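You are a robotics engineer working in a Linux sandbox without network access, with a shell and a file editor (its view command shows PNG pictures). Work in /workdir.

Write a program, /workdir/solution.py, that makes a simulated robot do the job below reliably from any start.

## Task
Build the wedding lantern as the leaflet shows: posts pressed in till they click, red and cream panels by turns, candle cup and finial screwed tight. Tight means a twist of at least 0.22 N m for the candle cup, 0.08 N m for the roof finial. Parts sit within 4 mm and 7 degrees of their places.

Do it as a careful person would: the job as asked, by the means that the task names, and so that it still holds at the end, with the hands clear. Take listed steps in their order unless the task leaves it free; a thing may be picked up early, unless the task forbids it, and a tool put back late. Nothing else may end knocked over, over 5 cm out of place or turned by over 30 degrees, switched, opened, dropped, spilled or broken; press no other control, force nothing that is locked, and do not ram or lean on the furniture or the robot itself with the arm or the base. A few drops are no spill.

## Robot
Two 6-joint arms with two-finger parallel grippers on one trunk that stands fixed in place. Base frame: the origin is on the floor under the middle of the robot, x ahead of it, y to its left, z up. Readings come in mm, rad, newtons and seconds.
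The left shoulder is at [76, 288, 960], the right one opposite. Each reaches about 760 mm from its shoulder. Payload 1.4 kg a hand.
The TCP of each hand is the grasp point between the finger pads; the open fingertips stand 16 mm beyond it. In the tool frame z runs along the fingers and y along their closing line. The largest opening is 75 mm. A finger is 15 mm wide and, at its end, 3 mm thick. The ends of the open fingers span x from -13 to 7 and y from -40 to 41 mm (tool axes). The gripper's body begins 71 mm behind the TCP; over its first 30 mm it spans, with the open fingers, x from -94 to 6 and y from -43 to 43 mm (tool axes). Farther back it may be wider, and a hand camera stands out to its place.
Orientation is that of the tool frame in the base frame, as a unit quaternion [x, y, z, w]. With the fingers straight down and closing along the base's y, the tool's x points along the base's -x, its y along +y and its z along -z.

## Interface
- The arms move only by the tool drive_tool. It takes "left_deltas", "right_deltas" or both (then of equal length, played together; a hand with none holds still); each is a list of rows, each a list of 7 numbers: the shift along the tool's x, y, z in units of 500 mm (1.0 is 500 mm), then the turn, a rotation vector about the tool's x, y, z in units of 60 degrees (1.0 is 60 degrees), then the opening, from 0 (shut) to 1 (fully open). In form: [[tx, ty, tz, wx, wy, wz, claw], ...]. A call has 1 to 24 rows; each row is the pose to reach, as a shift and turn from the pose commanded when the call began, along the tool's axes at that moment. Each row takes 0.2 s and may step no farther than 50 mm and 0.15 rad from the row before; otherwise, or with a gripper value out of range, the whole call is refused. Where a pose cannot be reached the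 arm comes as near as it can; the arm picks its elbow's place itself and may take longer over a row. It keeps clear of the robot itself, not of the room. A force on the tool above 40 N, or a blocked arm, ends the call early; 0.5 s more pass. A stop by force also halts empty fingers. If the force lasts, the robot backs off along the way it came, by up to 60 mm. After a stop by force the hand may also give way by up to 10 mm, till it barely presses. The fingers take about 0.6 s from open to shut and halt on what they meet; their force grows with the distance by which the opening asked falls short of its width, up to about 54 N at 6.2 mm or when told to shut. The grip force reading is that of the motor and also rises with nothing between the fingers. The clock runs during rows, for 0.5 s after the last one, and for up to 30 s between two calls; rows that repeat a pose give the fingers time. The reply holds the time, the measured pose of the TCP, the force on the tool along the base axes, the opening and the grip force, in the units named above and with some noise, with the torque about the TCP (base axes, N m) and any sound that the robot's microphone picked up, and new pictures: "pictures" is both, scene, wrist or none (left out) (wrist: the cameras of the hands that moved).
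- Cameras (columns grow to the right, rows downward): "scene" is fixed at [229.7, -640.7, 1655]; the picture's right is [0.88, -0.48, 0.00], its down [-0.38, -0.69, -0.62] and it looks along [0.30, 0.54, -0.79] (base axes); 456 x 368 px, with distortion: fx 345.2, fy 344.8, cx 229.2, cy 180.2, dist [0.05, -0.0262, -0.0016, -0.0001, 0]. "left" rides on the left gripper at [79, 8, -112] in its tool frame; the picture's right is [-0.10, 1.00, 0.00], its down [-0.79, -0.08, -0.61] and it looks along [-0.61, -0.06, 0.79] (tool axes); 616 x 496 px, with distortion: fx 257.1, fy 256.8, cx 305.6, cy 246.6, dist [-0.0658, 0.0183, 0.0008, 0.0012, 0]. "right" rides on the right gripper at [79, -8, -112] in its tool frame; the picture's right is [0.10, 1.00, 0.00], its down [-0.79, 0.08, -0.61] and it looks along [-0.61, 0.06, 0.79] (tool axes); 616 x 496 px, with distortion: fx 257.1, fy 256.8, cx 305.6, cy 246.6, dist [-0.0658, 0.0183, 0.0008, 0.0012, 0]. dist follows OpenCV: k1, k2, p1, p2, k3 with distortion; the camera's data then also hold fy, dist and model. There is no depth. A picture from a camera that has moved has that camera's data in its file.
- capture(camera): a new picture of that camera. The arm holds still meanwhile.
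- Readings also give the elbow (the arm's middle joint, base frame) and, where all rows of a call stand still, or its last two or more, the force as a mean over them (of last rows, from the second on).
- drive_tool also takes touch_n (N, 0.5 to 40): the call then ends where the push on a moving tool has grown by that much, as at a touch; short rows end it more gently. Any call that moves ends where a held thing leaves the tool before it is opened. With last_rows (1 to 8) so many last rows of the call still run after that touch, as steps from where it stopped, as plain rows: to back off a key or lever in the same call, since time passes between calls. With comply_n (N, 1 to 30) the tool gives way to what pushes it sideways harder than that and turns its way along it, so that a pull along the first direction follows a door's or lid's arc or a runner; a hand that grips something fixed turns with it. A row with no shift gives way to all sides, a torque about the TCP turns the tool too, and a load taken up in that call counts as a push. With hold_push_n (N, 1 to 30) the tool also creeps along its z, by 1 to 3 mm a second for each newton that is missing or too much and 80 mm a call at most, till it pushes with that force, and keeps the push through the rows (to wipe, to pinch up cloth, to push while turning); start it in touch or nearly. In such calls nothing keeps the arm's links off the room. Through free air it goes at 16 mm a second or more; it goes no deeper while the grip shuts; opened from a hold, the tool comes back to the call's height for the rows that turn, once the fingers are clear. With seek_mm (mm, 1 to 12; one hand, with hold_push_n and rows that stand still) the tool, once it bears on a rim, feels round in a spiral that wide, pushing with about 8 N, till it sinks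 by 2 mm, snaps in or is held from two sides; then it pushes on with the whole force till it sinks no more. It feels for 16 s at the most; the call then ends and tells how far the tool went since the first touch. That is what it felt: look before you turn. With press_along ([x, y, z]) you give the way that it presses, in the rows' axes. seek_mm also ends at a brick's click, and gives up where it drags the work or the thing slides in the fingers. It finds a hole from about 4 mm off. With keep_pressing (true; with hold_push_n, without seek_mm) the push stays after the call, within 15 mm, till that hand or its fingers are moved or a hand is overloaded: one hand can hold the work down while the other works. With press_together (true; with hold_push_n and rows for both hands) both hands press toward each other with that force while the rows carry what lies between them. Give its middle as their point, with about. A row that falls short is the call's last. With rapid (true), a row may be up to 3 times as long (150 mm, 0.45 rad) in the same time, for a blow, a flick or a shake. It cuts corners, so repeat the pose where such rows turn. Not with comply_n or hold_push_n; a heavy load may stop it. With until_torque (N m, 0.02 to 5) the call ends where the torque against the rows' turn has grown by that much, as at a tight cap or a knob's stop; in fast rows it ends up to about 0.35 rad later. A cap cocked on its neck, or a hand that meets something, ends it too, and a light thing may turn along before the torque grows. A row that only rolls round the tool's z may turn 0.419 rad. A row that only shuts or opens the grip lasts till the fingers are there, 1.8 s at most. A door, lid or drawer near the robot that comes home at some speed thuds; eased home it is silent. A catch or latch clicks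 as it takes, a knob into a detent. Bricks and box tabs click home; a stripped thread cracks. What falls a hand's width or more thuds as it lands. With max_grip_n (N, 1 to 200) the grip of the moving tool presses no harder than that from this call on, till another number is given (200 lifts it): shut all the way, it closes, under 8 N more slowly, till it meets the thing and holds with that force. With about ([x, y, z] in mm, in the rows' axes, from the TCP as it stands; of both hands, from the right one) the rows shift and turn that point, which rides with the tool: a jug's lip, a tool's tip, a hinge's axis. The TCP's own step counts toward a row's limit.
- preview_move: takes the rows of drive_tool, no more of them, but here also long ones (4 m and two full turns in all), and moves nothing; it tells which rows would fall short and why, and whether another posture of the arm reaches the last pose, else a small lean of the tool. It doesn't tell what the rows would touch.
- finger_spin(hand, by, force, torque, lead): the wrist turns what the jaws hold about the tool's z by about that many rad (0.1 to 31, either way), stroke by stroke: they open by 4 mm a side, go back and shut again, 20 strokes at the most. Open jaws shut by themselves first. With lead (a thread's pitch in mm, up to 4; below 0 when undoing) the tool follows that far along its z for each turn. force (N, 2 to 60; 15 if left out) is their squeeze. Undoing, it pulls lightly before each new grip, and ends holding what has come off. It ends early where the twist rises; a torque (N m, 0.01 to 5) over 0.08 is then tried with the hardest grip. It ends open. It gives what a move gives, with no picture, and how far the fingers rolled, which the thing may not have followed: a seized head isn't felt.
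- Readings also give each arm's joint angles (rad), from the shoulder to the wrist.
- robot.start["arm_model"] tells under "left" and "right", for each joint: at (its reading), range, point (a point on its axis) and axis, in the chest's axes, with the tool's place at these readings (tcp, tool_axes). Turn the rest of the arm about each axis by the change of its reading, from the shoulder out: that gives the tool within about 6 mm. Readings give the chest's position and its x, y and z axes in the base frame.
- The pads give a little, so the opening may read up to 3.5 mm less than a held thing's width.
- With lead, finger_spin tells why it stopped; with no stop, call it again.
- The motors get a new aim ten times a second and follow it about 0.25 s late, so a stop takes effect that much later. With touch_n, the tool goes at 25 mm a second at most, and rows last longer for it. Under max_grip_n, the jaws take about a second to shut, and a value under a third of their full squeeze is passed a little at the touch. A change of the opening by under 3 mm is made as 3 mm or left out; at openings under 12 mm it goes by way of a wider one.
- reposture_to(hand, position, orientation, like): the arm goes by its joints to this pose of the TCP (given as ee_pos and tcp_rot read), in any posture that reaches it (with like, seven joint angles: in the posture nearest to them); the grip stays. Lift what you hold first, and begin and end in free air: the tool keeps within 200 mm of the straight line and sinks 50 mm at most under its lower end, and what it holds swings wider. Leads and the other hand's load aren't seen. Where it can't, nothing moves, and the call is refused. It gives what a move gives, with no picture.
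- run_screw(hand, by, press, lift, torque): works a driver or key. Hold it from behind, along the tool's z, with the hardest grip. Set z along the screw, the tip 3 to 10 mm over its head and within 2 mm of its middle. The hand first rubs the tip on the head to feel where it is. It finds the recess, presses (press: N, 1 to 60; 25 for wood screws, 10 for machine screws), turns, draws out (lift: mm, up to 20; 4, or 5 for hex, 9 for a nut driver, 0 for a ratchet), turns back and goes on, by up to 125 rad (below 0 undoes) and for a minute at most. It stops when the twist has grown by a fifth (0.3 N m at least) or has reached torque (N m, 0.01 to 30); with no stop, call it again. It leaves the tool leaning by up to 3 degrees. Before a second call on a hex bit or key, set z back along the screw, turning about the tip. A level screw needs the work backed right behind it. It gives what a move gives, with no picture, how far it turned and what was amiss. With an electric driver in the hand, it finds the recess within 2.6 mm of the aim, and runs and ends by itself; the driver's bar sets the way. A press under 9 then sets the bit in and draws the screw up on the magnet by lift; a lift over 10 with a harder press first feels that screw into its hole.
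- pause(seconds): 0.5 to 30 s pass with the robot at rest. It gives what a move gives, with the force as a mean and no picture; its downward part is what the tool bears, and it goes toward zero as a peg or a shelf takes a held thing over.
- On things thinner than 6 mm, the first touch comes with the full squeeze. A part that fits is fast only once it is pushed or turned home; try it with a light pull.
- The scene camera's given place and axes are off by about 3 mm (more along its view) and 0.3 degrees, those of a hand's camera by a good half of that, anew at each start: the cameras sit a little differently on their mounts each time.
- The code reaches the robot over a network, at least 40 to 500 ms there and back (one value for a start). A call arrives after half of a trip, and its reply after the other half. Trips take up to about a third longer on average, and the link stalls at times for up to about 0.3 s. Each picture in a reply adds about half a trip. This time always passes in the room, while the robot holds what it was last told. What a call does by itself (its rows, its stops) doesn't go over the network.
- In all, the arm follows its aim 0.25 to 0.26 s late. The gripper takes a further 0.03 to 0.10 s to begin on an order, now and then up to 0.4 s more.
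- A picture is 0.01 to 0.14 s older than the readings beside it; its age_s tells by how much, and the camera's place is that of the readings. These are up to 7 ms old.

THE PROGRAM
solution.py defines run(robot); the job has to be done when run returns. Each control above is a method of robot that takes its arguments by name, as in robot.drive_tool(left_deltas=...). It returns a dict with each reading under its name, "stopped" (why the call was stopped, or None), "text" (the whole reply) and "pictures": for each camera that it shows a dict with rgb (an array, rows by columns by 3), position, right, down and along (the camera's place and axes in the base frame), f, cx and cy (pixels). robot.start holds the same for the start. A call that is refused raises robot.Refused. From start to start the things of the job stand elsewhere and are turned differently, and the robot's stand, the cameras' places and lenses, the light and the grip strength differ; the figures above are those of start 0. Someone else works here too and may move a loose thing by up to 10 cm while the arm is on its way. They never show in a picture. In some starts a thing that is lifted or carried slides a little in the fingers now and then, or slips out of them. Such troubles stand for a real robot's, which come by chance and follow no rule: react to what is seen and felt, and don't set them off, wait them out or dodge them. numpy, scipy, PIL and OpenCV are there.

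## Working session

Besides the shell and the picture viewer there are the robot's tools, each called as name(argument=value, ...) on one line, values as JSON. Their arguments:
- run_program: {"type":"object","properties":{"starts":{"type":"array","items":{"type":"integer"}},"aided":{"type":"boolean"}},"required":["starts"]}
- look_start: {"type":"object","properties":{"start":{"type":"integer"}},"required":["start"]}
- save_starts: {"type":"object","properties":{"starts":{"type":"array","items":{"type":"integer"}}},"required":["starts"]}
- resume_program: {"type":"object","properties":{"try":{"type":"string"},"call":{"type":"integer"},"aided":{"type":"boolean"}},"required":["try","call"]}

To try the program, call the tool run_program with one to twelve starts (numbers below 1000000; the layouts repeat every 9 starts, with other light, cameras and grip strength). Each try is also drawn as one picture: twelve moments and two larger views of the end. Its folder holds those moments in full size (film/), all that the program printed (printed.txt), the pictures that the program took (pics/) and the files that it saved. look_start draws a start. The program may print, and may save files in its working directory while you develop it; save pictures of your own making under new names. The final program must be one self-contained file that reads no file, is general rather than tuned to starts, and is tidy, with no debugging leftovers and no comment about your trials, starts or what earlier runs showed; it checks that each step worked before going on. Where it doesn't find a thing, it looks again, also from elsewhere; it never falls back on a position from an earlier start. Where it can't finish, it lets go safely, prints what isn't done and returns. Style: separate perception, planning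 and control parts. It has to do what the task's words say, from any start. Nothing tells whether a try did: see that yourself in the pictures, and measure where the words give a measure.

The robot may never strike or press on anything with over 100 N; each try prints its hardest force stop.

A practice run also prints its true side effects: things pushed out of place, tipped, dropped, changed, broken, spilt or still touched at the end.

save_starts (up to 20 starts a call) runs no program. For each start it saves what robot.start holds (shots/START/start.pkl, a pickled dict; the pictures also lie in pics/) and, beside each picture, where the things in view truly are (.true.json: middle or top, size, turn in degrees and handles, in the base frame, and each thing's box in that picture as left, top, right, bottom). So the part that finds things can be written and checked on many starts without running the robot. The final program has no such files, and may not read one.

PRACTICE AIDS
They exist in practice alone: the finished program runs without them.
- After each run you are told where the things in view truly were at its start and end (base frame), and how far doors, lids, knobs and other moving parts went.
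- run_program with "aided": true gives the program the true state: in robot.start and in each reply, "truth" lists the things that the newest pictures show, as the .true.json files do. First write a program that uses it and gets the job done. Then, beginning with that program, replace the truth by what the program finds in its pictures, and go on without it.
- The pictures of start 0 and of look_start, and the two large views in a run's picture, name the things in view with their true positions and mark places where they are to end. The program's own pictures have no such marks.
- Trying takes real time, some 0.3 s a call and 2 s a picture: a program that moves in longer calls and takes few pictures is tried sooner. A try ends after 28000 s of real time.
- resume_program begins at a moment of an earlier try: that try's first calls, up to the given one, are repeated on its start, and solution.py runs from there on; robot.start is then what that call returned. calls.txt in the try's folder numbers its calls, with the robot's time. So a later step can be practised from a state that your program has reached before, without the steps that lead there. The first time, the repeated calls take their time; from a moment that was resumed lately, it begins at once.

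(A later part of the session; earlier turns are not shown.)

```bash
cd /workdir; ls; wc -l src/*.py; cat src/a_geometry.py src/b_shapes.py
```

```text
dev
pics
runs
shots
solution.py
src
src_bak1
src_bak2
src_bak3
src_bak4
start0
view
   185 src/a_geometry.py
   238 src/b_shapes.py
   322 src/c_belief.py
   426 src/d_vision.py
   390 src/e_planning.py
   181 src/f_control.py
   390 src/g_job.py
  2132 total
"""Builds the wedding lantern: deck, candle cup, candle, posts, panels, crown, roof and finial.

The readings of the arms are off by degrees, so one Kalman filter holds the errors of the
arms and cameras together with the poses of all parts, and every picture refines it by fitting
the parts' edges. Units are mm, rad and N. Poses are 4 x 4 matrices; twists are (turn, shift).
"""
import contextlib
import dataclasses
import functools
import itertools
import math

import cv2
import numpy as np
from scipy.linalg import block_diag
from scipy.sparse.csgraph import dijkstra
from scipy.spatial import ConvexHull
from scipy.spatial.transform import Rotation

# ======================================================================================
# Geometry
# ======================================================================================

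DEG = np.pi / 180
X, Y, Z = np.eye(3)


def turn(vector):
    """The rotation matrix of a rotation vector."""
    return cv2.Rodrigues(np.asarray(vector, float))[0]


def turn_vector(matrix):
    return Rotation.from_matrix(matrix[:3, :3]).as_rotvec()


def pose(rotation=np.eye(3), place=(0, 0, 0)):
    result = np.eye(4)
    result[:3, :3], result[:3, 3] = rotation, place
    return result


def level(x=0.0, y=0.0, z=0.0, yaw=0.0):
    """An upright pose."""
    return pose(turn(Z * yaw), (x, y, z))


def shifted(start, shift):
    return pose(start[:3, :3], start[:3, 3] + shift)


def inverse(transform):
    back = transform[:3, :3].T
    return pose(back, -back @ transform[:3, 3])


def apply(transform, points):
    return np.asarray(points, float) @ transform[:3, :3].T + transform[:3, 3]


def adjoint(transform):
    """Carries a twist from the axes of a pose to those of its parent."""
    rotation = transform[:3, :3]
    result = np.zeros((6, 6))
    result[:3, :3] = result[3:, 3:] = rotation
    result[3:, :3] = np.cross(transform[:3, 3], rotation.T).T
    return result


def between(first, second, share):
    """The pose at a share of the straight way from one pose to another."""
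    rotation = turn(turn_vector(first)) @ turn(turn_vector(inverse(first) @ second) * share)
    return pose(rotation, first[:3, 3] + (second - first)[:3, 3] * share)


def unit(vectors):
    return vectors / np.maximum(np.linalg.norm(vectors, axis=-1, keepdims=True), 1e-12)


def wrap(angle, period=2 * np.pi):
    return (angle + period / 2) % period - period / 2


def yaw_of(transform):
    return np.arctan2(transform[1, 0], transform[0, 0])


def tilt_of(transform):
    return np.arccos(np.clip(transform[2, 2], -1, 1))


def ring(radius, z, count=20):
    angles = np.arange(count) * 2 * np.pi / count
    return np.c_[radius * np.cos(angles), radius * np.sin(angles), np.full(count, float(z))]


def box(xs, ys, zs):
    return np.array(list(itertools.product(xs, ys, zs)), float)


# ======================================================================================
# Arm kinematics
# ======================================================================================

SIDES = ("left", "right")
SHOULDER = {"left": np.array([60.0, 300, 960]), "right": np.array([60.0, -300, 960])}
MIRROR = {"left": -1, "right": 1}
JOINT_LOW = np.array([-2.583, -1.536, 0.45, -1.536, 0.035, -2.059])
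JOINT_HIGH = np.array([3.019, 2.059, 3.054, 1.536, 3.107, 2.059])
SHOULDER_STEP, UPPER_ARM, FOREARM, WRIST_STEP = 20.0, 264.0, (245.0, 60.0), 74.0
TCP_FROM_WRIST = np.array([44.0, 0, 166.3])
TOOL_IN_FLANGE = turn(Y * np.pi / 2)
PAD = np.array([0.0, 0, 9])                             # the point of the pads that is put on a thing
FULL_OPENING = 75.0
STIFFNESS = np.array([250, 250, 250, 10, 10, 10.0])     # of the joints, N m per rad


def joint_frames(side, angles):
    """The frames of the six joints and of the tool, and the joints' axes."""
    mirror = MIRROR[side]
    chain = ((SHOULDER[side], Z * mirror, 0), (X * SHOULDER_STEP, Y, 0),
             (Z * UPPER_ARM, Y, np.pi / 2), ((FOREARM[0], 0, FOREARM[1]), Y, 0),
             (X * WRIST_STEP, -Z * mirror, np.pi / 2), ((0, 0, 0), X * mirror, 0))
    frame, frames, axes = np.eye(4), [], []
    for (step, axis, zero), angle in zip(chain, angles):
        frame = frame @ pose(turn(axis * (angle - zero)), step)
        frames.append(frame)
        axes.append(frame[:3, :3] @ axis)
    frames.append(frame @ pose(TOOL_IN_FLANGE, TOOL_IN_FLANGE @ TCP_FROM_WRIST))
    return np.array(frames), np.array(axes)


def tool_pose(side, angles):
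    return joint_frames(side, angles)[0][-1]


def joint_angles(side, tool):
    """The elbow-up joint angles for a tool pose, or None where it is too far away."""
    mirror = MIRROR[side]
    wrist = apply(tool, -TCP_FROM_WRIST) - SHOULDER[side]
    azimuth = np.arctan2(wrist[1], wrist[0])
    flange = turn(-Z * azimuth) @ tool[:3, :3] @ TOOL_IN_FLANGE.T
    dip = np.arctan2(-flange[2, 0], flange[0, 0])
    swing = np.arcsin(np.clip(flange[1, 0], -1, 1))
    rest = (turn(Y * dip) @ turn(Z * swing)).T @ flange
    out = np.hypot(wrist[0], wrist[1]) - SHOULDER_STEP - WRIST_STEP * np.cos(dip)
    up = wrist[2] + WRIST_STEP * np.sin(dip)
    forearm = np.hypot(*FOREARM)
    cosine = (out ** 2 + up ** 2 - UPPER_ARM ** 2 - forearm ** 2) / (2 * UPPER_ARM * forearm)
    if abs(cosine) > 1:
        return None
    bend = np.arccos(cosine)
    lean = np.arctan2(out, up) - np.arctan2(forearm * np.sin(bend), UPPER_ARM + forearm * cosine)
    elbow = bend + np.arctan2(FOREARM[1], FOREARM[0])
    return np.array([mirror * azimuth, lean, elbow, dip - lean - elbow + np.pi / 2,
                     np.pi / 2 - mirror * swing, mirror * np.arctan2(rest[2, 1], rest[1, 1])])


def joint_margin(angles):
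    """How far the nearest joint is from its limit."""
    if angles is None:
        return -1.0
    return min((angles - JOINT_LOW).min(), (JOINT_HIGH - angles).min())


def pushing(side, tool, force, point):
    """The command that makes the soft joints push with a force at a point while the tool stays put."""
    angles = joint_angles(side, tool)
    if angles is None:
        return tool
    frames, axes = joint_frames(side, angles)
    torques = (np.cross(point - frames[:6, :3, 3], force) * axes).sum(1) / 1000
    return tool_pose(side, np.clip(angles + torques / STIFFNESS, JOINT_LOW, JOINT_HIGH))


def hand_pose(place, heading, pitch):
    """A tool pose with a level closing line and the fingers pitched from down toward a heading."""
    return pose(turn(Z * heading) @ turn(Y * (np.pi - pitch)), place)


def bearing(side, place):
    """The direction from a shoulder to a place."""
    return np.arctan2(place[1] - SHOULDER[side][1], place[0] - SHOULDER[side][0])


# ======================================================================================
# Shapes of the parts and of the robot
# ======================================================================================

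TABLE_Z = 740.0
FOOT_TOP, STUD_TOP = 30.0, 71.0
DECK_TOP, HUB_TOP, HOLE_RING, SLOT_RING = 18.0, 33.0, 58.0, 50.23
CUP_TOP, CUP_FLOOR = 29.0, 15.0
POST_FOOT, POST_SHOULDER, POST_TOP = 12.0, 116.5, 128.0
PANEL_TOP, SLOT_DEPTH = 116.0, 13.0
PANEL_SLOTS = (0, 2, 4, 1, 3, 5)        # of the three red panels, then of the three cream ones
CROWN_SEAT, CROWN_TOP = 123.5, 16.0
ROOF_SEAT, ROOF_HUB_TOP, ROOF_STUD_TOP = 7.5, 55.5, 64.0
RACK_TOP = 26.0


class Shape:
    """What a thing looks like (edges, outlines of cones, coloured spots) and the room it takes."""

    def __init__(self, period=0.0, thin=np.zeros(3)):
        self.period = period            # the turn after which it looks the same; 0 if round
        self.thin = thin                # the axes along which it is too thin for its size to tell its distance
        self.edges, self.cones, self.spots, self.solids = [], [], [], []
        self.cloud, self.middle, self.radius = np.zeros((0, 3)), np.zeros(3), 0.0

    def line(self, start, end, count, dark=False, faint=False):
        """A straight edge. Dark: its left side, seen from above, is the darker. Faint: it may not show."""
        start, end = np.array(start, float), np.array(end, float)
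        for share in np.arange(1, count + 1) / (count + 1):
            self.edges.append(np.r_[start + share * (end - start), unit(end - start), dark, faint])
        return self

    def loop(self, corners, count, **kind):
        for start, end in zip(corners, np.roll(corners, -1, 0)):
            self.line(start, end, count, **kind)
        return self

    def circle(self, radius, z, count, middle=(0, 0), dark=False, faint=False):
        for x, y, _ in ring(1, 0, count):
            self.edges.append([middle[0] + radius * x, middle[1] + radius * y, z, -y, x, 0, dark, faint])
        return self

    def cone(self, low_radius, low, high_radius, high, count):
        self.cones.append((low_radius, low, high_radius, high, count))
        sides = 12 if max(low_radius, high_radius) < 8 else 24
        return self.solid(np.r_[ring(low_radius, low, sides), ring(high_radius, high, sides)])

    def solid(self, corners):
        """A convex body, kept as its planes and as points along its ridges."""
        corners = np.array(corners, float)
        hull = ConvexHull(corners)
        self.solids.append(np.unique(np.round(hull.equations, 5), axis=0))
        points = [corners]
        for face, (triangle, others) in enumerate(zip(hull.simplices, hull.neighbors)):
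            for corner, other in enumerate(others):
                if other > face and hull.equations[face, :3] @ hull.equations[other, :3] < 0.999:
                    start, end = corners[np.delete(triangle, corner)]
                    points.append(np.linspace(start, end, int(np.linalg.norm(end - start) / 8) + 2))
        cloud = np.vstack([self.cloud] + points)
        self.cloud = cloud[np.unique(np.round(cloud / 3), axis=0, return_index=True)[1]]
        self.middle = (cloud.min(0) + cloud.max(0)) / 2
        self.radius = np.linalg.norm(cloud - self.middle, axis=1).max()
        return self

    def paint(self, colour, points):
        """Spots that show a colour from wherever the thing is seen."""
        self.spots.append((colour, np.array(points, float).reshape(-1, 3)))
        return self

    def outline(self, eye):
        """Rows of point, direction, dark and faint for the edges as seen from a place."""
        rows = list(self.edges)
        for low_radius, low, high_radius, high, count in self.cones:
            slope = (high_radius - low_radius) / (high - low)
            cosine = (low_radius + slope * (eye[2] - low)) / max(np.hypot(eye[0], eye[1]), 1e-6)
            for sign in (-1, 1) if abs(cosine) < 1 else ():
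                angle = np.arctan2(eye[1], eye[0]) + sign * np.arccos(cosine)
                outward = np.array([np.cos(angle), np.sin(angle), 0])
                start, end = outward * low_radius + Z * low, outward * high_radius + Z * high
                rows += Shape().line(start, end, count).edges
        return np.array(rows)

    def hides(self, eye, points, grown, spare):
        """Which points lie behind this shape, grown a little, by more than a spare distance."""
        lengths = np.linalg.norm(points - eye, axis=1)
        rays = (points - eye) / lengths[:, None]
        hidden = np.zeros(len(points), bool)
        near = np.linalg.norm(np.cross(rays, self.middle - eye), axis=1) < self.radius + grown
        for planes in self.solids if near.any() else ():
            slopes = rays[near] @ planes[:, :3].T
            cuts = (grown - planes[:, :3] @ eye - planes[:, 3]) / np.where(slopes, slopes, 1e-9)
            enters = np.where(slopes < 0, cuts, 0).max(1)
            leaves = np.where(slopes >= 0, cuts, np.inf).min(1)
            hidden[near] |= (enters < leaves) & (enters < lengths[near] - spare)
        return hidden

    def distance(self, points, limit):
        """The least distance of the points from this shape, up to a limit; below 0 inside it."""
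        points = points[np.linalg.norm(points - self.middle, axis=1) < self.radius + limit]
        if not len(points):
            return limit
        return min([limit] + [(points @ planes[:, :3].T + planes[:, 3]).max(1).min()
                              for planes in self.solids])


def foot_shape():
    shape = Shape().circle(68, 4, 48).circle(68, 0, 48)
    shape.solid(np.r_[ring(67.8, 0, 48), ring(67.8, 4, 48), ring(28, 12, 48)])
    shape.circle(34, FOOT_TOP, 32, faint=True).cone(23, 21, 34, FOOT_TOP, 0).cone(28, 12, 23, 21, 0)
    shape.cone(3.9, FOOT_TOP, 3.9, STUD_TOP, 8).circle(3.9, STUD_TOP, 8).circle(3.9, FOOT_TOP, 8)
    shape.paint("grey", ring(60, 5, 12)).paint("grey", ring(22, FOOT_TOP, 6))
    return shape.paint("brass", [Z * 45, Z * 60]).paint("table", ring(84, 0, 12))


def deck_shape():
    shape = Shape(np.pi / 3).loop(ring(74, DECK_TOP, 6), 10).loop(ring(74, 0, 6), 8)
    shape.solid(np.r_[ring(74, 0, 6), ring(74, DECK_TOP, 6)])
    for index, hole in enumerate(ring(HOLE_RING, 0, 6)):
        shape.circle(4.4, DECK_TOP, 8, hole, dark=True)
        slot = apply(slot_pose(index), box((-2.8, 2.8), (-20.5, 20.5), [SLOT_DEPTH]))
        shape.line(slot[2], slot[3], 6, dark=True).line(slot[1], slot[0], 6, dark=True)
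    shape.circle(16.2, HUB_TOP, 24).circle(16.2, DECK_TOP, 24).circle(4.4, HUB_TOP, 8, dark=True)
    shape.cone(16.2, DECK_TOP, 16.2, HUB_TOP, 3)
    shape.paint("dark wood", ring(58, DECK_TOP, 12)).paint("dark wood", ring(38, DECK_TOP, 6))
    return shape.paint("brass", ring(10, HUB_TOP, 6)).paint("table", ring(92, 0, 12))


def hole_pose(index):
    """Where a post sits in the deck."""
    return level(yaw=index * np.pi / 3) @ level(HOLE_RING, 0, DECK_TOP - POST_FOOT + 0.5)


def slot_pose(index):
    """Where a panel sits in the deck; its x points outward."""
    return level(yaw=(index + 0.5) * np.pi / 3) @ level(SLOT_RING, 0, DECK_TOP - SLOT_DEPTH)


def cup_shape():
    shape = Shape().circle(20, CUP_TOP, 32).circle(16.2, CUP_TOP, 32, faint=True).circle(18.7, 12, 32, faint=True)
    shape.cone(19.8, 17, 20, CUP_TOP, 4).cone(18.7, 12, 19.8, 17, 1).circle(11.7, 0, 20).cone(11.7, 0, 11.7, 12, 2)
    shape.paint("brass", ring(15, 26, 8)).paint("brass", Z * 18)
    return shape.paint("table", ring(36, 14, 8))


def candle_shape():
    shape = Shape().circle(15.5, 0, 24).circle(15.4, 38, 24).cone(15.5, 0, 15.4, 38, 6)
    shape.cone(1.8, 38, 3.8, 45, 1).cone(3.8, 45, 0.5, 56, 3)
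    shape.paint("white", np.r_[ring(9, 10, 4), ring(9, 24, 4)])
    return shape.paint("table", ring(40, 15, 8))


def finial_shape():
    shape = Shape().circle(12, 0, 24).circle(12, 15, 24, faint=True).cone(12, 0, 12, 15, 5)
    shape.cone(12, 15, 4, 20, 0).cone(4, 20, 7, 26, 0).cone(7, 26, 5.6, 30, 1).cone(5.6, 30, 0.5, 35.5, 2)
    shape.paint("brass", ring(7, 9, 6)).paint("brass", Z * 22)
    return shape.paint("table", ring(24, 6, 8))


def post_shape():
    shape = Shape(thin=X + Y).cone(1.7, 0, 3.8, 4, 2).cone(3.8, 4, 3.8, POST_FOOT, 3).circle(1.7, 0, 12)
    shape.cone(6.4, POST_FOOT, 6.4, 25, 3).cone(5.9, 25, 6.4, 46, 3).cone(6.4, 46, 6.4, POST_SHOULDER, 10)
    shape.circle(6.4, POST_FOOT, 16).circle(6.4, 27, 12, faint=True).circle(6.4, POST_SHOULDER, 12)
    shape.cone(3, POST_SHOULDER, 3, 122.5, 1).cone(3, 122.5, 1, POST_TOP, 2).circle(1, POST_TOP, 6)
    return shape.paint("dark wood", np.outer(np.linspace(25, 105, 6), Z))


def panel_shape(colour):
    corners = box((-2.5, 2.5), (-20, 20), (0, PANEL_TOP))
    shape = Shape(np.pi, thin=X).solid(corners).loop(corners[[1, 5, 7, 3]], 5).loop(corners[[0, 4, 6, 2]], 5)
    for low in (0, 2, 4, 6):
        shape.line(corners[low], corners[low + 1], 12)
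    return shape.paint(colour, box([0], (-10, 10), (35, 55, 80, 100)))


def crown_shape():
    outer, inner = ring(74, 0, 6), ring(46, 0, 6)
    shape = Shape(np.pi / 3).loop(outer, 8).loop(outer + Z * CROWN_TOP, 10)
    shape.loop(inner, 5).loop(inner + Z * CROWN_TOP, 8)
    for index, hole in enumerate(ring(HOLE_RING, 0, 6)):
        shape.circle(4.3, CROWN_TOP, 8, hole, dark=True)
        wall = np.r_[outer[[index - 1, index]], inner[[index - 1, index]]]
        shape.solid(np.r_[wall, wall + Z * CROWN_TOP])
    shape.paint("dark wood", ring(56, 12, 12)).paint("table", ring(14, 8, 5))
    return shape.paint("table", ring(92, 0, 12))


def roof_shape():
    rim, eaves, waist, neck = ring(84, 9, 6), ring(84, 12.5, 6), ring(46, 22, 6), ring(15, 40, 6)
    shape = Shape(np.pi / 3).loop(eaves, 10).solid(np.r_[rim, eaves, waist]).solid(np.r_[waist, neck])
    shape.circle(13, ROOF_HUB_TOP, 20).circle(13, 40, 20).cone(13, 40, 13, ROOF_HUB_TOP, 4)
    shape.cone(3.3, ROOF_HUB_TOP, 3.3, ROOF_STUD_TOP, 2).circle(3.3, ROOF_STUD_TOP, 8)
    shape.solid(np.r_[ring(44, 0, 6), ring(44, 9, 6)])
    shape.paint("red", ring(62, 17, 13)).paint("red", ring(38, 26, 7))
    return shape.paint("brass", ring(5, 50, 3)).paint("table", ring(98, 4, 12))


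def rack_shape():
    corners = box((-155, 155), (-60, 60), (0, RACK_TOP))
    shape = Shape(2 * np.pi).solid(corners).loop(corners[[1, 5, 7, 3]], 14).loop(corners[[0, 4, 6, 2]], 10)
    for low in (0, 2, 4, 6):
        shape.line(corners[low], corners[low + 1], 2)
    shape.paint("light wood", box(np.linspace(-148, 148, 9), (-53, 10, 54), [RACK_TOP]))
    shape.paint("table", box(np.linspace(-140, 140, 5), (-85, 85), [10]))
    shape.paint("table", box((-180, 180), (-40, 0, 40), [10]))
    for index in range(6):
        shape.paint("dark wood", apply(post_in_rack(index), [Z * 90]))
        shape.paint("red" if index < 3 else "white", apply(panel_in_rack(index), [Z * 95]))
    return shape


def post_in_rack(index):
    return level(54 * index - 135, 44, RACK_TOP - POST_FOOT)


def panel_in_rack(index):
    return level(54 * index - 135, -27, 5)


@functools.cache
def gripper_shape(width):
    """The fingers at an opening, the gripper's body and its camera, in the tool frame."""
    shape = Shape()
    finger = np.array([[5, 0, 16], [-5, 0, 16], [5, 3, 16], [-5, 3, 16], [-20, 0, 0], [8, 8, -5],
                       [7, 0, -66], [7, 23, -60], [-42, 0, -42], [-42, 12, -42]], float)
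    root = box((-44, 7), (0, 22), (-78, -60))
    for sign in (-1, 1):
        for part in (finger, root):
            shape.solid((part + Y * width / 2) * [1, sign, 1])
    shape.solid(box((-94, 6), (-44, 44), (-101, -71)))
    return shape.solid(np.r_[ring(34, -101, 12), ring(34, -190, 12)] - X * TCP_FROM_WRIST[0])


CAMERA_SHAPE = Shape().solid(box((68, 108), (-28, 28), (-142, -106))).solid(box((-10, 80), (-14, 14), (-160, -130)))
LINK_SHAPES = {1: Shape().solid(box((-42, 42), (-42, 42), (-40, UPPER_ARM + 40))),
               2: Shape().solid(box((-40, FOREARM[0] + 35), (-40, 40), (-10, FOREARM[1] + 40))),
               3: Shape().solid(box((-35, WRIST_STEP + 38), (-45, 45), (-45, 75)))}
```

```bash
cd /workdir; cat src/c_belief.py src/d_vision.py
```

```text
# ======================================================================================
# Perception: what is believed about the robot and the parts
# ======================================================================================

def spread(tilt, yaw, across, up):
    """Standard deviations of a twist; the angles are given in degrees."""
    return np.array([tilt * DEG, tilt * DEG, yaw * DEG, across, across, up])


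class Belief:
    """The joint covariance of all frames."""

    def __init__(self):
        self.frames, self.covariance = [], np.zeros((0, 0))

    def add(self, frame, deviations):
        self.frames.append(frame)
        start = len(self.covariance)
        self.covariance = block_diag(self.covariance, np.diag(np.square(deviations)))
        return np.arange(start, len(self.covariance))

    def shift(self, step):
        for frame in self.frames:
            frame.shift(step[frame.slots])

    def means(self):
        return [frame.mean.copy() for frame in self.frames]

    def restore(self, means):
        for frame, mean in zip(self.frames, means):
            frame.mean = mean.copy()

    @contextlib.contextmanager
    def on_trial(self):
        """Whatever is learnt inside this block is forgotten after it."""
        means, covariance = self.means(), self.covariance.copy()
        yield
        self.restore(means)
        self.covariance = covariance

    def gain(self, jacobian, information, noise):
        """The Kalman gain for a measurement given by its information, blurred by a noise."""
        cross = self.covariance @ jacobian.T
        return cross @ np.linalg.inv(np.eye(len(noise)) + information @ (jacobian @ cross + noise))

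    def sharpen(self, jacobian, information, noise):
        change = self.gain(jacobian, information, noise) @ information @ jacobian @ self.covariance
        self.covariance -= (change + change.T) / 2

    def measure(self, jacobian, residual, deviations):
        """Takes in a direct measurement."""
        information, noise = np.diag(1 / np.square(deviations)), np.zeros((len(residual),) * 2)
        self.shift(self.gain(jacobian, information, noise) @ information @ residual)
        self.sharpen(jacobian, information, noise)


class Frame:
    """A frame with an uncertain pose in its parent, or in the room where it has none."""

    def __init__(self, belief, parent, mean, deviations):
        self.belief, self.parent, self.mean = belief, parent, mean
        self.slots = belief.add(self, deviations)

    @property
    def pose(self):
        return self.parent.pose @ self.mean if self.parent else self.mean

    @property
    def place(self):
        return self.pose[:3, 3]

    def parent_twist(self):
        return self.parent.twist() if self.parent else np.zeros((6, len(self.belief.covariance)))

    def twist(self):
        """How this frame moves in the room with each of the belief's unknowns."""
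        result = self.parent_twist()
        result[:, self.slots] += adjoint(self.pose)
        return result

    def twist_against(self, other):
        """How this frame moves against another one, in its own axes."""
        return adjoint(inverse(self.pose)) @ (self.twist() - other.twist())

    def shift(self, step):
        self.mean = self.mean @ pose(turn(step[:3]), step[3:])

    def rides_on(self, other):
        return self is other or (self.parent is not None and self.parent.rides_on(other))

    def loosen(self, deviations, about=np.eye(4)):
        """Allows for an unseen small motion, given in the axes of a pose in this frame."""
        root = adjoint(about) * deviations
        self.belief.covariance[np.ix_(self.slots, self.slots)] += root @ root.T

    def put(self, parent, mean, deviations):
        """Forgets the old pose."""
        self.parent, self.mean = parent, mean
        self.belief.covariance[self.slots] = self.belief.covariance[:, self.slots] = 0
        self.loosen(deviations)

    def attach(self, parent):
        """Lets the frame ride on another parent from now on, without moving it."""
        where, before = self.pose, self.twist()
        self.parent, self.mean = parent, inverse(parent.pose) @ where if parent else where
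        change = np.eye(len(self.belief.covariance))
        change[self.slots] = adjoint(inverse(where)) @ (before - self.parent_twist())
        self.belief.covariance = change @ self.belief.covariance @ change.T


class Arm(Frame):
    """The true tool frame of an arm.

    Its unknowns are the joints' offsets, their sag under gravity, a part of the joints' error
    that changes as they move, shifts at the shoulder and at the tool, and the play of the first
    joint: half its width, and where in it the arm now lies.
    """

    OFFSET, SAG, DRIFT, BASE, TIP = slice(0, 6), slice(6, 12), slice(12, 18), slice(18, 21), slice(21, 24)
    PLAY, SLACK = 24, 25
    STRETCHED = 50 * DEG                    # with a straighter elbow the readings are less to be trusted
    DRIFT_SIZE = np.array([0.08, 0.15, 0.2, 0.3, 0.25, 0.25]) * DEG

    def __init__(self, belief, trunk, side):
        deviations = np.r_[np.array([1, 2, 2, 3, 2, 2]) * DEG, np.array([0, 1, 1, 1, 0.5, 0.5]) * DEG,
                           self.DRIFT_SIZE, [2.0] * 3, [1.0] * 3, 0.04 * DEG, 0.15 * DEG]
        super().__init__(belief, trunk, np.r_[np.zeros(24), 0.19 * DEG, 0], deviations)
        self.side, self.reading, self.angles, self.width = side, None, None, FULL_OPENING
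        self.motor = None                   # the last angle of the first joint's motor
        self.cached = None, None

    def read(self, reply):
        side = self.side
        self.reading = pose(Rotation.from_quat(reply[f"{side}_tcp_rot"]).as_matrix(), reply[f"{side}_ee_pos"])
        angles = joint_angles(side, self.reading)
        rough = np.delete(reply[f"{side}_joint angles"], 2)
        if angles is None or np.abs(angles - rough).max() > 0.02:
            angles = rough
        if self.angles is not None:
            travel = np.abs(angles - self.angles)
            self.drift(np.exp(-travel / 0.6 - travel.max() / 3), min(travel.max() * 10, 0.08))
            self.take_up_play(angles[0])
            stretch = min(angles[2], self.STRETCHED) - min(self.angles[2], self.STRETCHED)
            slots = self.slots[self.BASE]
            self.belief.covariance[slots, slots] += (np.array([0.35, 0.35, 0.2]) * stretch / DEG) ** 2
        self.angles, self.motor, self.width = angles, angles[0], reply[f"{side}_width"]
        self.cached = None, None

    def take_up_play(self, motor):
        """Follows the first joint's motor, which drags the arm along only at the ends of the play.

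        After a long step the arm coasts on, to anywhere in the play.
        """
        step, self.motor = motor - self.motor, motor
        play, slack, covariance = self.slots[self.PLAY], self.slots[self.SLACK], self.belief.covariance
        self.mean[self.SLACK] -= step
        if abs(step) > DEG:
            self.mean[self.SLACK] = covariance[slack] = covariance[:, slack] = 0
            covariance[slack, slack] = self.mean[self.PLAY] ** 2
        elif abs(self.mean[self.SLACK]) > abs(self.mean[self.PLAY]) + 0.05 * DEG:
            sign = np.sign(self.mean[self.SLACK])
            self.mean[self.SLACK] = sign * self.mean[self.PLAY]
            covariance[slack] = sign * covariance[play]
            covariance[:, slack] = sign * covariance[:, play]
        covariance[slack, slack] += min(abs(step), 0.05 * DEG) ** 2

    def drift(self, kept, jitter):
        slots, covariance = self.slots[self.DRIFT], self.belief.covariance
        self.mean[self.DRIFT] *= kept
        covariance[slots] *= kept[:, None]
        covariance[:, slots] *= kept
        covariance[slots, slots] += (1 - kept ** 2 + jitter) * self.DRIFT_SIZE ** 2

    def allow_for_contact(self):
        """An arm that bears on something bends more than its motors tell."""
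        slots = self.slots[self.DRIFT]
        self.belief.covariance[slots, slots] += (3 * self.DRIFT_SIZE) ** 2

    def shift(self, step):
        self.mean = self.mean + step

    def gravity(self, angles):
        """The hand's weight as a torque on each joint, in units of a 300 mm lever."""
        frames, axes = joint_frames(self.side, angles)
        levers = apply(frames[-1], (-44, 0, -110)) - frames[:6, :3, 3]
        return (np.cross(levers, -Z) * axes).sum(1) / 300

    def joint_error(self, angles):
        error = self.mean[self.OFFSET] + self.mean[self.SAG] * self.gravity(angles) + self.mean[self.DRIFT]
        error[0] += self.mean[self.SLACK]
        return error

    def chain(self, angles):
        """The true frames and axes of the joints, on the trunk, at these readings."""
        frames, axes = joint_frames(self.side, angles + self.joint_error(angles))
        frames[:, :3, 3] += self.mean[self.BASE]
        frames[-1] = frames[-1] @ level(*self.mean[self.TIP])
        return frames, axes

    def present_chain(self):
        if self.cached[0] != self.mean.tobytes():
            frames, axes = self.chain(self.angles)
            frames[-1] = frames[-1] @ inverse(tool_pose(self.side, self.angles)) @ self.reading
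            self.cached = self.mean.tobytes(), (frames, axes, self.gravity(self.angles))
        return self.cached[1]

    @property
    def pose(self):
        return self.parent.pose @ self.present_chain()[0][-1]

    def reach(self, places):
        """How far places lie from the shoulder, as seen from above."""
        shoulder = apply(self.parent.pose, SHOULDER[self.side] + self.mean[self.BASE])
        return np.linalg.norm((places - shoulder)[..., :2], axis=-1)

    def twist(self):
        frames, axes, gravity = self.present_chain()
        joints = np.c_[axes, np.cross(frames[:6, :3, 3], axes)].T
        own = np.c_[joints, joints * gravity, joints, np.eye(6)[:, 3:], adjoint(frames[-1])[:, 3:],
                    np.zeros(6), joints[:, 0]]
        result = self.parent.twist()
        result[:, self.slots] += adjoint(self.parent.pose) @ own
        return result

    def angles_for(self, target):
        """The joint readings at which the tool truly has this pose, or None."""
        local = shifted(inverse(self.parent.pose) @ target @ level(*-self.mean[self.TIP]), -self.mean[self.BASE])
        true = joint_angles(self.side, local)
        if true is None:
            return None
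        angles = true - self.joint_error(true - self.mean[self.OFFSET])
        step = angles[0] - self.angles[0]
        if abs(step) > 0.03 * DEG:
            angles[0] += self.mean[self.SLACK] + np.sign(step) * abs(self.mean[self.PLAY]) * (abs(step) < DEG)
        return angles

    def bodies(self, angles=None, width=None):
        """The gripper, its camera and the links as pairs of shape and pose."""
        frames = self.parent.pose @ (self.present_chain() if angles is None else self.chain(angles))[0]
        gripper = gripper_shape(round(self.width if width is None else width))
        links = [(shape, frames[joint]) for joint, shape in LINK_SHAPES.items()]
        return [(gripper, frames[-1]), (CAMERA_SHAPE, frames[-1])] + links


class Thing(Frame):
    """A part of the lantern, or the rack. It counts only once it has been found."""

    def __init__(self, belief, name, shape):
        super().__init__(belief, None, np.eye(4), np.zeros(6))
        self.name, self.shape, self.found = name, shape, False

    @property
    def root(self):
        """The lowest thing of those that this one stands on."""
        return self.parent.root if isinstance(self.parent, Thing) else self


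def camera_pose(picture):
    axes = np.array([picture["right"], picture["down"], picture["along"]], float).T
    return pose(Rotation.from_matrix(axes).as_matrix(), picture["position"])


class World:
    """The arms, the cameras and the parts."""

    def __init__(self, start):
        belief = self.belief = Belief()
        trunk = Frame(belief, None, np.eye(4), spread(0.5, 0.3, 5, 3))
        self.arms = {side: Arm(belief, trunk, side) for side in SIDES}
        self.read(start)
        self.cameras = {"scene": Frame(belief, None, camera_pose(start["pictures"]["scene"]), spread(0.3, 0.3, 3, 5))}
        for side, arm in self.arms.items():
            mount = inverse(arm.reading) @ camera_pose(start["pictures"][side])
            self.cameras[side] = Frame(belief, arm, mount, spread(0.25, 0.25, 1.3, 1.8))
        self.things = []
        self.rack, self.foot = self.add("rack", rack_shape()), self.add("foot", foot_shape())
        self.deck, self.roof = self.add("deck", deck_shape()), self.add("roof", roof_shape())
        self.crown, self.cup = self.add("crown", crown_shape()), self.add("candle cup", cup_shape())
        self.candle, self.finial = self.add("candle", candle_shape()), self.add("finial", finial_shape())
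        self.loose = list(self.things)
        self.posts = [self.add(f"post {index + 1}", post_shape()) for index in range(6)]
        self.panels = [self.add(f"{name} panel {index + 1}", panel_shape(colour))
                       for name, colour in (("red", "red"), ("cream", "white")) for index in range(3)]
        for index, (post, panel) in enumerate(zip(self.posts, self.panels)):
            post.put(self.rack, post_in_rack(index), spread(0.4, 0, 0.4, 0.2))
            panel.put(self.rack, panel_in_rack(index), spread(0.4, 0.4, 0.4, 0.2))

    def add(self, name, shape):
        self.things.append(Thing(self.belief, name, shape))
        return self.things[-1]

    def read(self, reply):
        for arm in self.arms.values():
            arm.read(reply)

    def known(self):
        return [thing for thing in self.things if thing.found]

    def load_of(self, carrier):
        """The carrier, if it is a part, and all that rides on it."""
        return [thing for thing in self.things if thing.rides_on(carrier)]

    def lose(self, thing):
        for rider in self.load_of(thing):
            rider.found = False


def take_hold(arm, thing, grip, rolls):
    """Lets a thing ride on a hand, centred between the pads; held by a round part, it may roll between them."""
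    thing.attach(arm)
    thing.loosen(np.array([1.0 * DEG, 1.0 * DEG, 1.0 * DEG, 0.5, 1.5, 0.3]), grip)
    tool, held = inverse(thing.mean @ grip), [0, 2, 4]
    link = adjoint(inverse(grip)) @ thing.twist_against(arm)
    arm.belief.measure(link[held], np.r_[turn_vector(tool), tool[:3, 3]][held], np.array([0.3 * DEG, 0.5 * DEG, 0.3]))
    thing.loosen(spread(0, 5 * rolls, 0, 0))


def allow_for_slip(thing, size=1.0):
    """A held thing can swing and slide between the pads."""
    thing.loosen(size * np.array([0.1 * DEG, 1.0 * DEG, 0.1 * DEG, 0.5, 0.05, 0.5]), inverse(thing.mean) @ level(*PAD))


# ======================================================================================
# Perception: pictures
# ======================================================================================

# Brightness, red over green and green over blue, as logarithms against the table's colour:
< truncated lines 328-459 >
... __len__(self):
        return len(self.points)

    def project(self, change=np.eye(4)):
        return self.view.pixels(apply(self.thing.pose @ change, self.points))

    def aim(self):
        """Takes the pixels, normals and pixel motions per twist at the believed pose."""
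        self.pixels = self.project()
        tangents = unit(self.view.pixels(apply(self.thing.pose, self.points + 0.3 * self.ways)) - self.pixels)
        self.normals = np.c_[tangents[:, 1], -tangents[:, 0]]
        changes = [pose(turn(axis * 1e-3)) for axis in np.eye(3)] + [level(*axis * 1e-3) for axis in np.eye(3)]
        self.motion = np.stack([(self.project(change) - self.pixels) * 1e3 for change in changes], -1)
        self.jacobian = np.einsum("ki,kij->kj", self.normals, self.motion)

    def bins(self):
        return np.round(np.arctan2(self.normals[:, 1], self.normals[:, 0]) * 12 / np.pi).astype(int) % 12

    def support(self, pixels):
        return self.view.support(pixels, self.bins())

    def search(self, reach):
        self.aim()
        self.offsets, self.strengths = self.view.edges_near(self.pixels, self.normals, self.dark, reach)

    def misses(self):
        return self.offsets - ((self.project() - self.pixels) * self.normals).sum(1)[:, None]

    def equations(self, tolerance):
        """The normal equations for the thing's twist; edges beyond the tolerance hardly count."""
        misses = self.misses()
        weights = (np.minimum(self.strengths / 12, 1) ** 2) / (1 + (misses / tolerance) ** 2) ** 2
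        best = weights.argmax(1)[:, None]
        miss, weight = np.take_along_axis(misses, best, 1)[:, 0], np.take_along_axis(weights, best, 1)[:, 0]
        weighted = self.jacobian.T * weight / 0.45 ** 2
        swelling = (self.jacobian[:, 3:] * self.points) @ self.thing.shape.thin
        weighted -= np.outer(weighted @ swelling, swelling * weight) / (swelling ** 2 @ weight + 30)
        return weighted @ self.jacobian, weighted @ miss

    def agreement(self):
        """The share of the edge points that the picture bears out."""
        met = ((np.abs(self.misses()) < 0.9) & (self.strengths > 3.5)).any(1)
        return met.sum() / max((met | ~self.faint).sum(), 1)


class EdgeFit:
    """An iterated Kalman update from outlines, which can be kept or undone."""

    MODEL_NOISE = np.square(spread(0.12, 0.12, 0.12, 0.15))

    def __init__(self, belief):
        self.belief, self.prior, self.step, self.last = belief, belief.means(), np.zeros(len(belief.covariance)), None

    def improve(self, outlines, tolerances):
        link = np.vstack([outline.thing.twist_against(outline.view.camera) for outline in outlines])
        noise = np.diag(np.tile(self.MODEL_NOISE, len(outlines)))
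        for tolerance in tolerances:
            matrices, vectors = zip(*(outline.equations(tolerance) for outline in outlines))
            self.last = link, block_diag(*matrices), noise
            self.step = self.belief.gain(*self.last) @ (np.concatenate(vectors) + self.last[1] @ link @ self.step)
            self.belief.restore(self.prior)
            self.belief.shift(self.step)

    def keep(self):
        self.belief.sharpen(*self.last)

    def undo(self):
        self.belief.restore(self.prior)


def colour_share(view, thing, instead=None):
    """How well the picture shows a thing's own colours, or another one instead, where it is believed."""
    shares = []
    for colour, points in thing.shape.spots:
        if colour != "table":
            points = apply(thing.pose, points)
            shares += list(view.colour_at(instead or colour, points[view.unhidden(points, ignored=[thing])]))
    return np.mean(shares) if shares else 0.0


def match_coarsely(outlines):
    """Takes as edges the outlines' best match when moved as one, by sampling what the belief allows."""
    view, first = outlines[0].view, outlines[0].thing
    link = first.twist_against(view.camera)
    variances, root = np.linalg.eigh(link @ first.belief.covariance @ link.T)
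    root *= np.sqrt(np.abs(variances))
    motions = [outline.motion @ adjoint(inverse(outline.thing.pose) @ first.pose) @ root for outline in outlines]
    every = sum(map(len, outlines)) // 250 + 1
    motion = np.vstack(motions)[::every].astype(np.float32)
    pixels = np.vstack([outline.pixels for outline in outlines])[::every].astype(np.float32)
    bins = np.concatenate([outline.bins() for outline in outlines])[::every]
    _, sizes, ways = np.linalg.svd(motion.reshape(-1, 6) / np.sqrt(len(motion)), full_matrices=False)
    if np.linalg.norm(sizes) < 1:
        return False
    random = np.random.default_rng(0)
    count = int(np.clip(40 * np.prod(np.maximum(sizes, 1)), 1500, 30000))
    samples = np.r_[np.zeros((1, 6)), random.normal(size=(count, 6)) * np.where(sizes > 1, 1.5, 0.5)]
    for scatter in (1.6, 0.8, 0.4, 0):
        batches = np.array_split((samples @ ways).astype(np.float32), len(samples) // 500)
        moves = ((batch @ motion.reshape(-1, 6).T).reshape(len(batch), -1, 2) for batch in batches)
        scores = np.concatenate([view.support(pixels + move, bins) for move in moves]) * (1 - 0.008 * (samples ** 2).sum(1))
        best = samples[np.argsort(-scores)[:40]]
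        samples = np.r_[best, np.repeat(best, 25, 0) + random.normal(size=(1000, 6)) * scatter / np.maximum(sizes, 1.5)]
    for outline, own in zip(outlines, motions):
        outline.offsets = (own @ (best[0] @ ways) * outline.normals).sum(1)[:, None]
        outline.strengths = np.full_like(outline.offsets, 3.0)
    return True


def fit_edges(view, things):
    """Moves the belief to where the outlines best meet the picture's edges; gives the fit, the outlines and a score."""
    def visible():
        outlines = [Outline(view, thing) for thing in things]
        outlines = [outline for outline in outlines if len(outline) >= 10]
        return outlines if sum(map(len, outlines)) >= 14 else []

    fit, outlines = EdgeFit(view.world.belief), visible()
    if outlines and match_coarsely(outlines):
        fit.improve(outlines, (1e3, 1e3))
        outlines = visible()
    if not outlines:
        return fit, [], 0.0
    for reach, tolerances in ((4, (3, 2, 1.5)), (3, (1.5, 1, 0.8)), (2, (0.8,))):
        for outline in outlines:
            outline.search(reach)
        fit.improve(outlines, tolerances)
    return fit, outlines, np.average([outline.agreement() for outline in outlines], weights=list(map(len, outlines)))


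def track(view, things):
    """Fits things that stand on one another: True for the seen, False for the missed, None for the hidden."""
    belief, arm = view.world.belief, view.camera.parent
    fit, outlines, score = fit_edges(view, things)
    if arm and sum(map(len, outlines)) > 100 and score < 0.72 and not things[0].root.parent:
        fitted, covariance = belief.means(), belief.covariance.copy()
        fit.undo()
        arm.allow_for_contact()
        wider = fit_edges(view, things)
        if wider[2] > max(score + 0.1, 0.72):
            fit, outlines, score = wider
        else:
            belief.restore(fitted)
            belief.covariance = covariance
    seen = dict.fromkeys(things)
    for outline in outlines:
        seen[outline.thing] = bool(outline.agreement() >= 0.5 and colour_share(view, outline.thing, "table") < 0.4)
    good = [outline for outline in outlines if seen[outline.thing]]
    if sum(map(len, good)) <= sum(map(len, outlines)) / 2:
        fit.undo()
        return {thing: verdict and False for thing, verdict in seen.items()}
    fit.improve(good, (0.7,))
    fit.keep()
    return seen


def best_match(views, thing, poses, costs):
    """Of many poses near the believed one, that which the pictures bear out best for its cost."""
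    support, count = 0.0, 10
    for outline in (Outline(view, thing) for view in views):
        if len(outline):
            points = outline.points @ poses[:, :3, :3].transpose(0, 2, 1) + poses[:, None, :3, 3]
            support, count = support + outline.support(outline.view.pixels(points)), count + len(outline)
    return poses[np.argmax(support / count - costs)]


def follow_slip(views, thing):
    """Finds a held thing in the pictures, where it may have swung or slid between the pads."""
    allow_for_slip(thing)
    with thing.belief.on_trial():
        fits = [fit_edges(view, [thing])[1:] for view in views]
    if any(outlines and score < 0.8 for outlines, score in fits):
        print("     slip?", [(round(score, 2), sum(map(len, outlines))) for outlines, score in fits], rel(thing.mean))
        pads = thing.parent.pose @ level(*PAD)
        held = inverse(pads) @ thing.pose
        step = 0.8 / np.linalg.norm(apply(held, thing.shape.cloud), axis=1).max()
        swings = np.arange(-round(0.4 / step), round(0.4 / step) + 1) * step
        slides = box(range(-6, 7, 2), [0], range(-16, 7))
        poses = np.repeat([pads @ pose(turn(Y * swing)) @ held for swing in swings], len(slides), 0)
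        poses[:, :3, 3] += np.tile(slides @ [np.cross(pads[:3, 1], Z), pads[:3, 1], Z], (len(swings), 1))
        costs = np.add.outer((swings / 0.25) ** 2, (slides[:, 0] / 3) ** 2 + (slides[:, 2] / 10) ** 2).ravel() / 70
        thing.mean = inverse(thing.parent.pose) @ best_match(views, thing, poses, costs)
        thing.loosen(np.array([0.2 * DEG, 1.5 * step, 0.2 * DEG, 1.2, 0.1, 1.0]), inverse(thing.mean) @ level(*PAD))
    return any([track(view, [thing])[thing] for view in views])


def follow_lean(views, panel):
    """Finds how a panel leans in its slot, and tells how much higher than believed it stands."""
    changes = box(np.arange(-4, 4.1, 0.5) * DEG, (-1, 0, 1), np.arange(-1, 16, 0.5))
    poses = np.array([panel.pose @ pose(turn(Y * lean), (0, aside, up)) for lean, aside, up in changes])
    change = inverse(panel.pose) @ best_match(views, panel, poses, 0.03 * (changes[:, 2] > 2) + np.abs(changes[:, 0]) / 10)
    panel.mean = panel.mean @ pose(change[:3, :3], change[:3, 3] * (change[2, 3] > PANEL_PROUD))
    return change[2, 3]


def observe(view, first=(), skipped=()):
    """Updates the belief from all that a view shows, and tells for each thing whether it was seen."""
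    world, groups, seen = view.world, {}, {}
    things = [thing for thing in world.known()
              if thing not in skipped and (view.name == "scene" or view.scale(thing.root.place) > 0.55)]
    things.sort(key=lambda thing: (thing not in first, -thing.root.shape.radius * view.scale(thing.root.place)))
    for thing in things:
        if not (thing is world.foot and world.deck.parent is thing):
            groups.setdefault(thing.root, []).append(thing)
    for group in groups.values():
        seen.update(track(view, group))
    return seen


def candidates(view, thing, around, reach):
    """The upright poses on the table at which a view best shows a thing's colours and edges."""
    shape = thing.shape
    step = np.clip(shape.radius / 10, 3, 9)
    xs, ys = (np.arange(around[axis] - reach[axis], around[axis] + reach[axis], step) for axis in (0, 1))
    places = np.stack(np.meshgrid(xs, ys, [TABLE_Z], indexing="ij"), -1).reshape(-1, 3)
    free = view.inside(view.pixels(places + shape.middle), 0)
    for other in view.world.known():
        if not other.rides_on(thing) and other.parent is None:
            local = apply(inverse(other.pose), places + Z * 3)
            for planes in other.shape.solids:
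                free &= (local @ planes[:, :3].T + planes[:, 3]).max(1) > 6
    scores, yaws = np.zeros(len(places)), np.zeros(len(places))
    for yaw in np.arange(0, shape.period, 5 * DEG) if shape.period > np.pi else [0.0]:
        own, table = [], []
        for colour, points in shape.spots:
            shares = view.colour_at(colour, places[free, None] + apply(level(yaw=yaw), points))
            (table if colour == "table" else own).append(shares)
        score = np.zeros(len(places))
        score[free] = np.hstack(own).mean(1) * (0.4 + 0.6 * np.hstack(table).mean(1))
        yaws, scores = np.where(score > scores, yaw, yaws), np.maximum(score, scores)
    results = []
    while len(results) < 3 and scores.max() > 0.25:
        best = scores.argmax()
        results.append((scores[best], level(*places[best], yaws[best])))
        scores[np.linalg.norm(places - places[best], axis=1) < shape.radius] = 0
    return results


def detect(view, thing, around=(620, 0), reach=(300, 620)):
    """Looks for a thing that stands somewhere on the table, and takes it into the belief."""
    before = thing.belief.means(), thing.belief.covariance.copy(), thing.parent
    for _, guess in candidates(view, thing, around, reach):
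        thing.put(None, guess, spread(0.1, 3 if thing.shape.period else 0, 8, 0.2))
        if 0 < thing.shape.period < np.pi:
            thing.mean = max((guess @ level(yaw=yaw) for yaw in np.arange(0, thing.shape.period, 4 * DEG)),
                             key=lambda turned: edge_support(view, thing, turned))
        camera = adjoint(inverse(guess)) @ view.camera.twist()
        thing.belief.covariance = carry_along(thing, camera, view.camera.place)
        if track(view, [thing])[thing] and colour_share(view, thing) > 0.65:
            for rider in view.world.load_of(thing):
                rider.found = True
            return True
        thing.belief.restore(before[0])
        thing.belief.covariance, thing.parent = before[1].copy(), before[2]
    return False


def carry_along(thing, camera_twist, eye):
    """The covariance in which a thing placed by one view slides on the table as that view errs."""
    ray = apply(inverse(thing.pose), eye)
    change = np.eye(len(thing.belief.covariance))
    change[thing.slots[3:5]] += camera_twist[3:5] - np.outer(ray[:2] / ray[2], camera_twist[5])
    return change @ thing.belief.covariance @ change.T


def edge_support(view, thing, where):
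    """How well the picture's edges match the thing near a pose, allowing for a small shift."""
    thing.mean = where
    outline = Outline(view, thing)
    if not len(outline):
        return 0.0
    shifts = box(range(-4, 5), range(-4, 5), [0])[:, None, :2] * max(1.0, 2 * view.scale(thing.place))
    return outline.support(outline.pixels + shifts).max() / len(outline)


class Table:
    """The table top as the scene camera shows it."""

    def __init__(self, view):
        xs, ys = np.arange(250, 1000, 5), np.arange(-700, 700, 5)
        places = box(xs, ys, [TABLE_Z])
        bare = (view.colour_at("table", places) > 0.5).reshape(len(xs), len(ys)).astype(np.uint8)
        _, labels, stats, _ = cv2.connectedComponentsWithStats(cv2.morphologyEx(bare, cv2.MORPH_OPEN, np.ones((3, 3))))
        self.edges = ConvexHull(places[(labels == 1 + stats[1:, cv2.CC_STAT_AREA].argmax()).ravel(), :2]).equations
        self.places = places[self.margin(places) > 20]

    def margin(self, places):
        """How far places lie inside the table's edge."""
        return -(places[..., :2] @ self.edges[:, :2].T + self.edges[:, 2]).max(-1)
```

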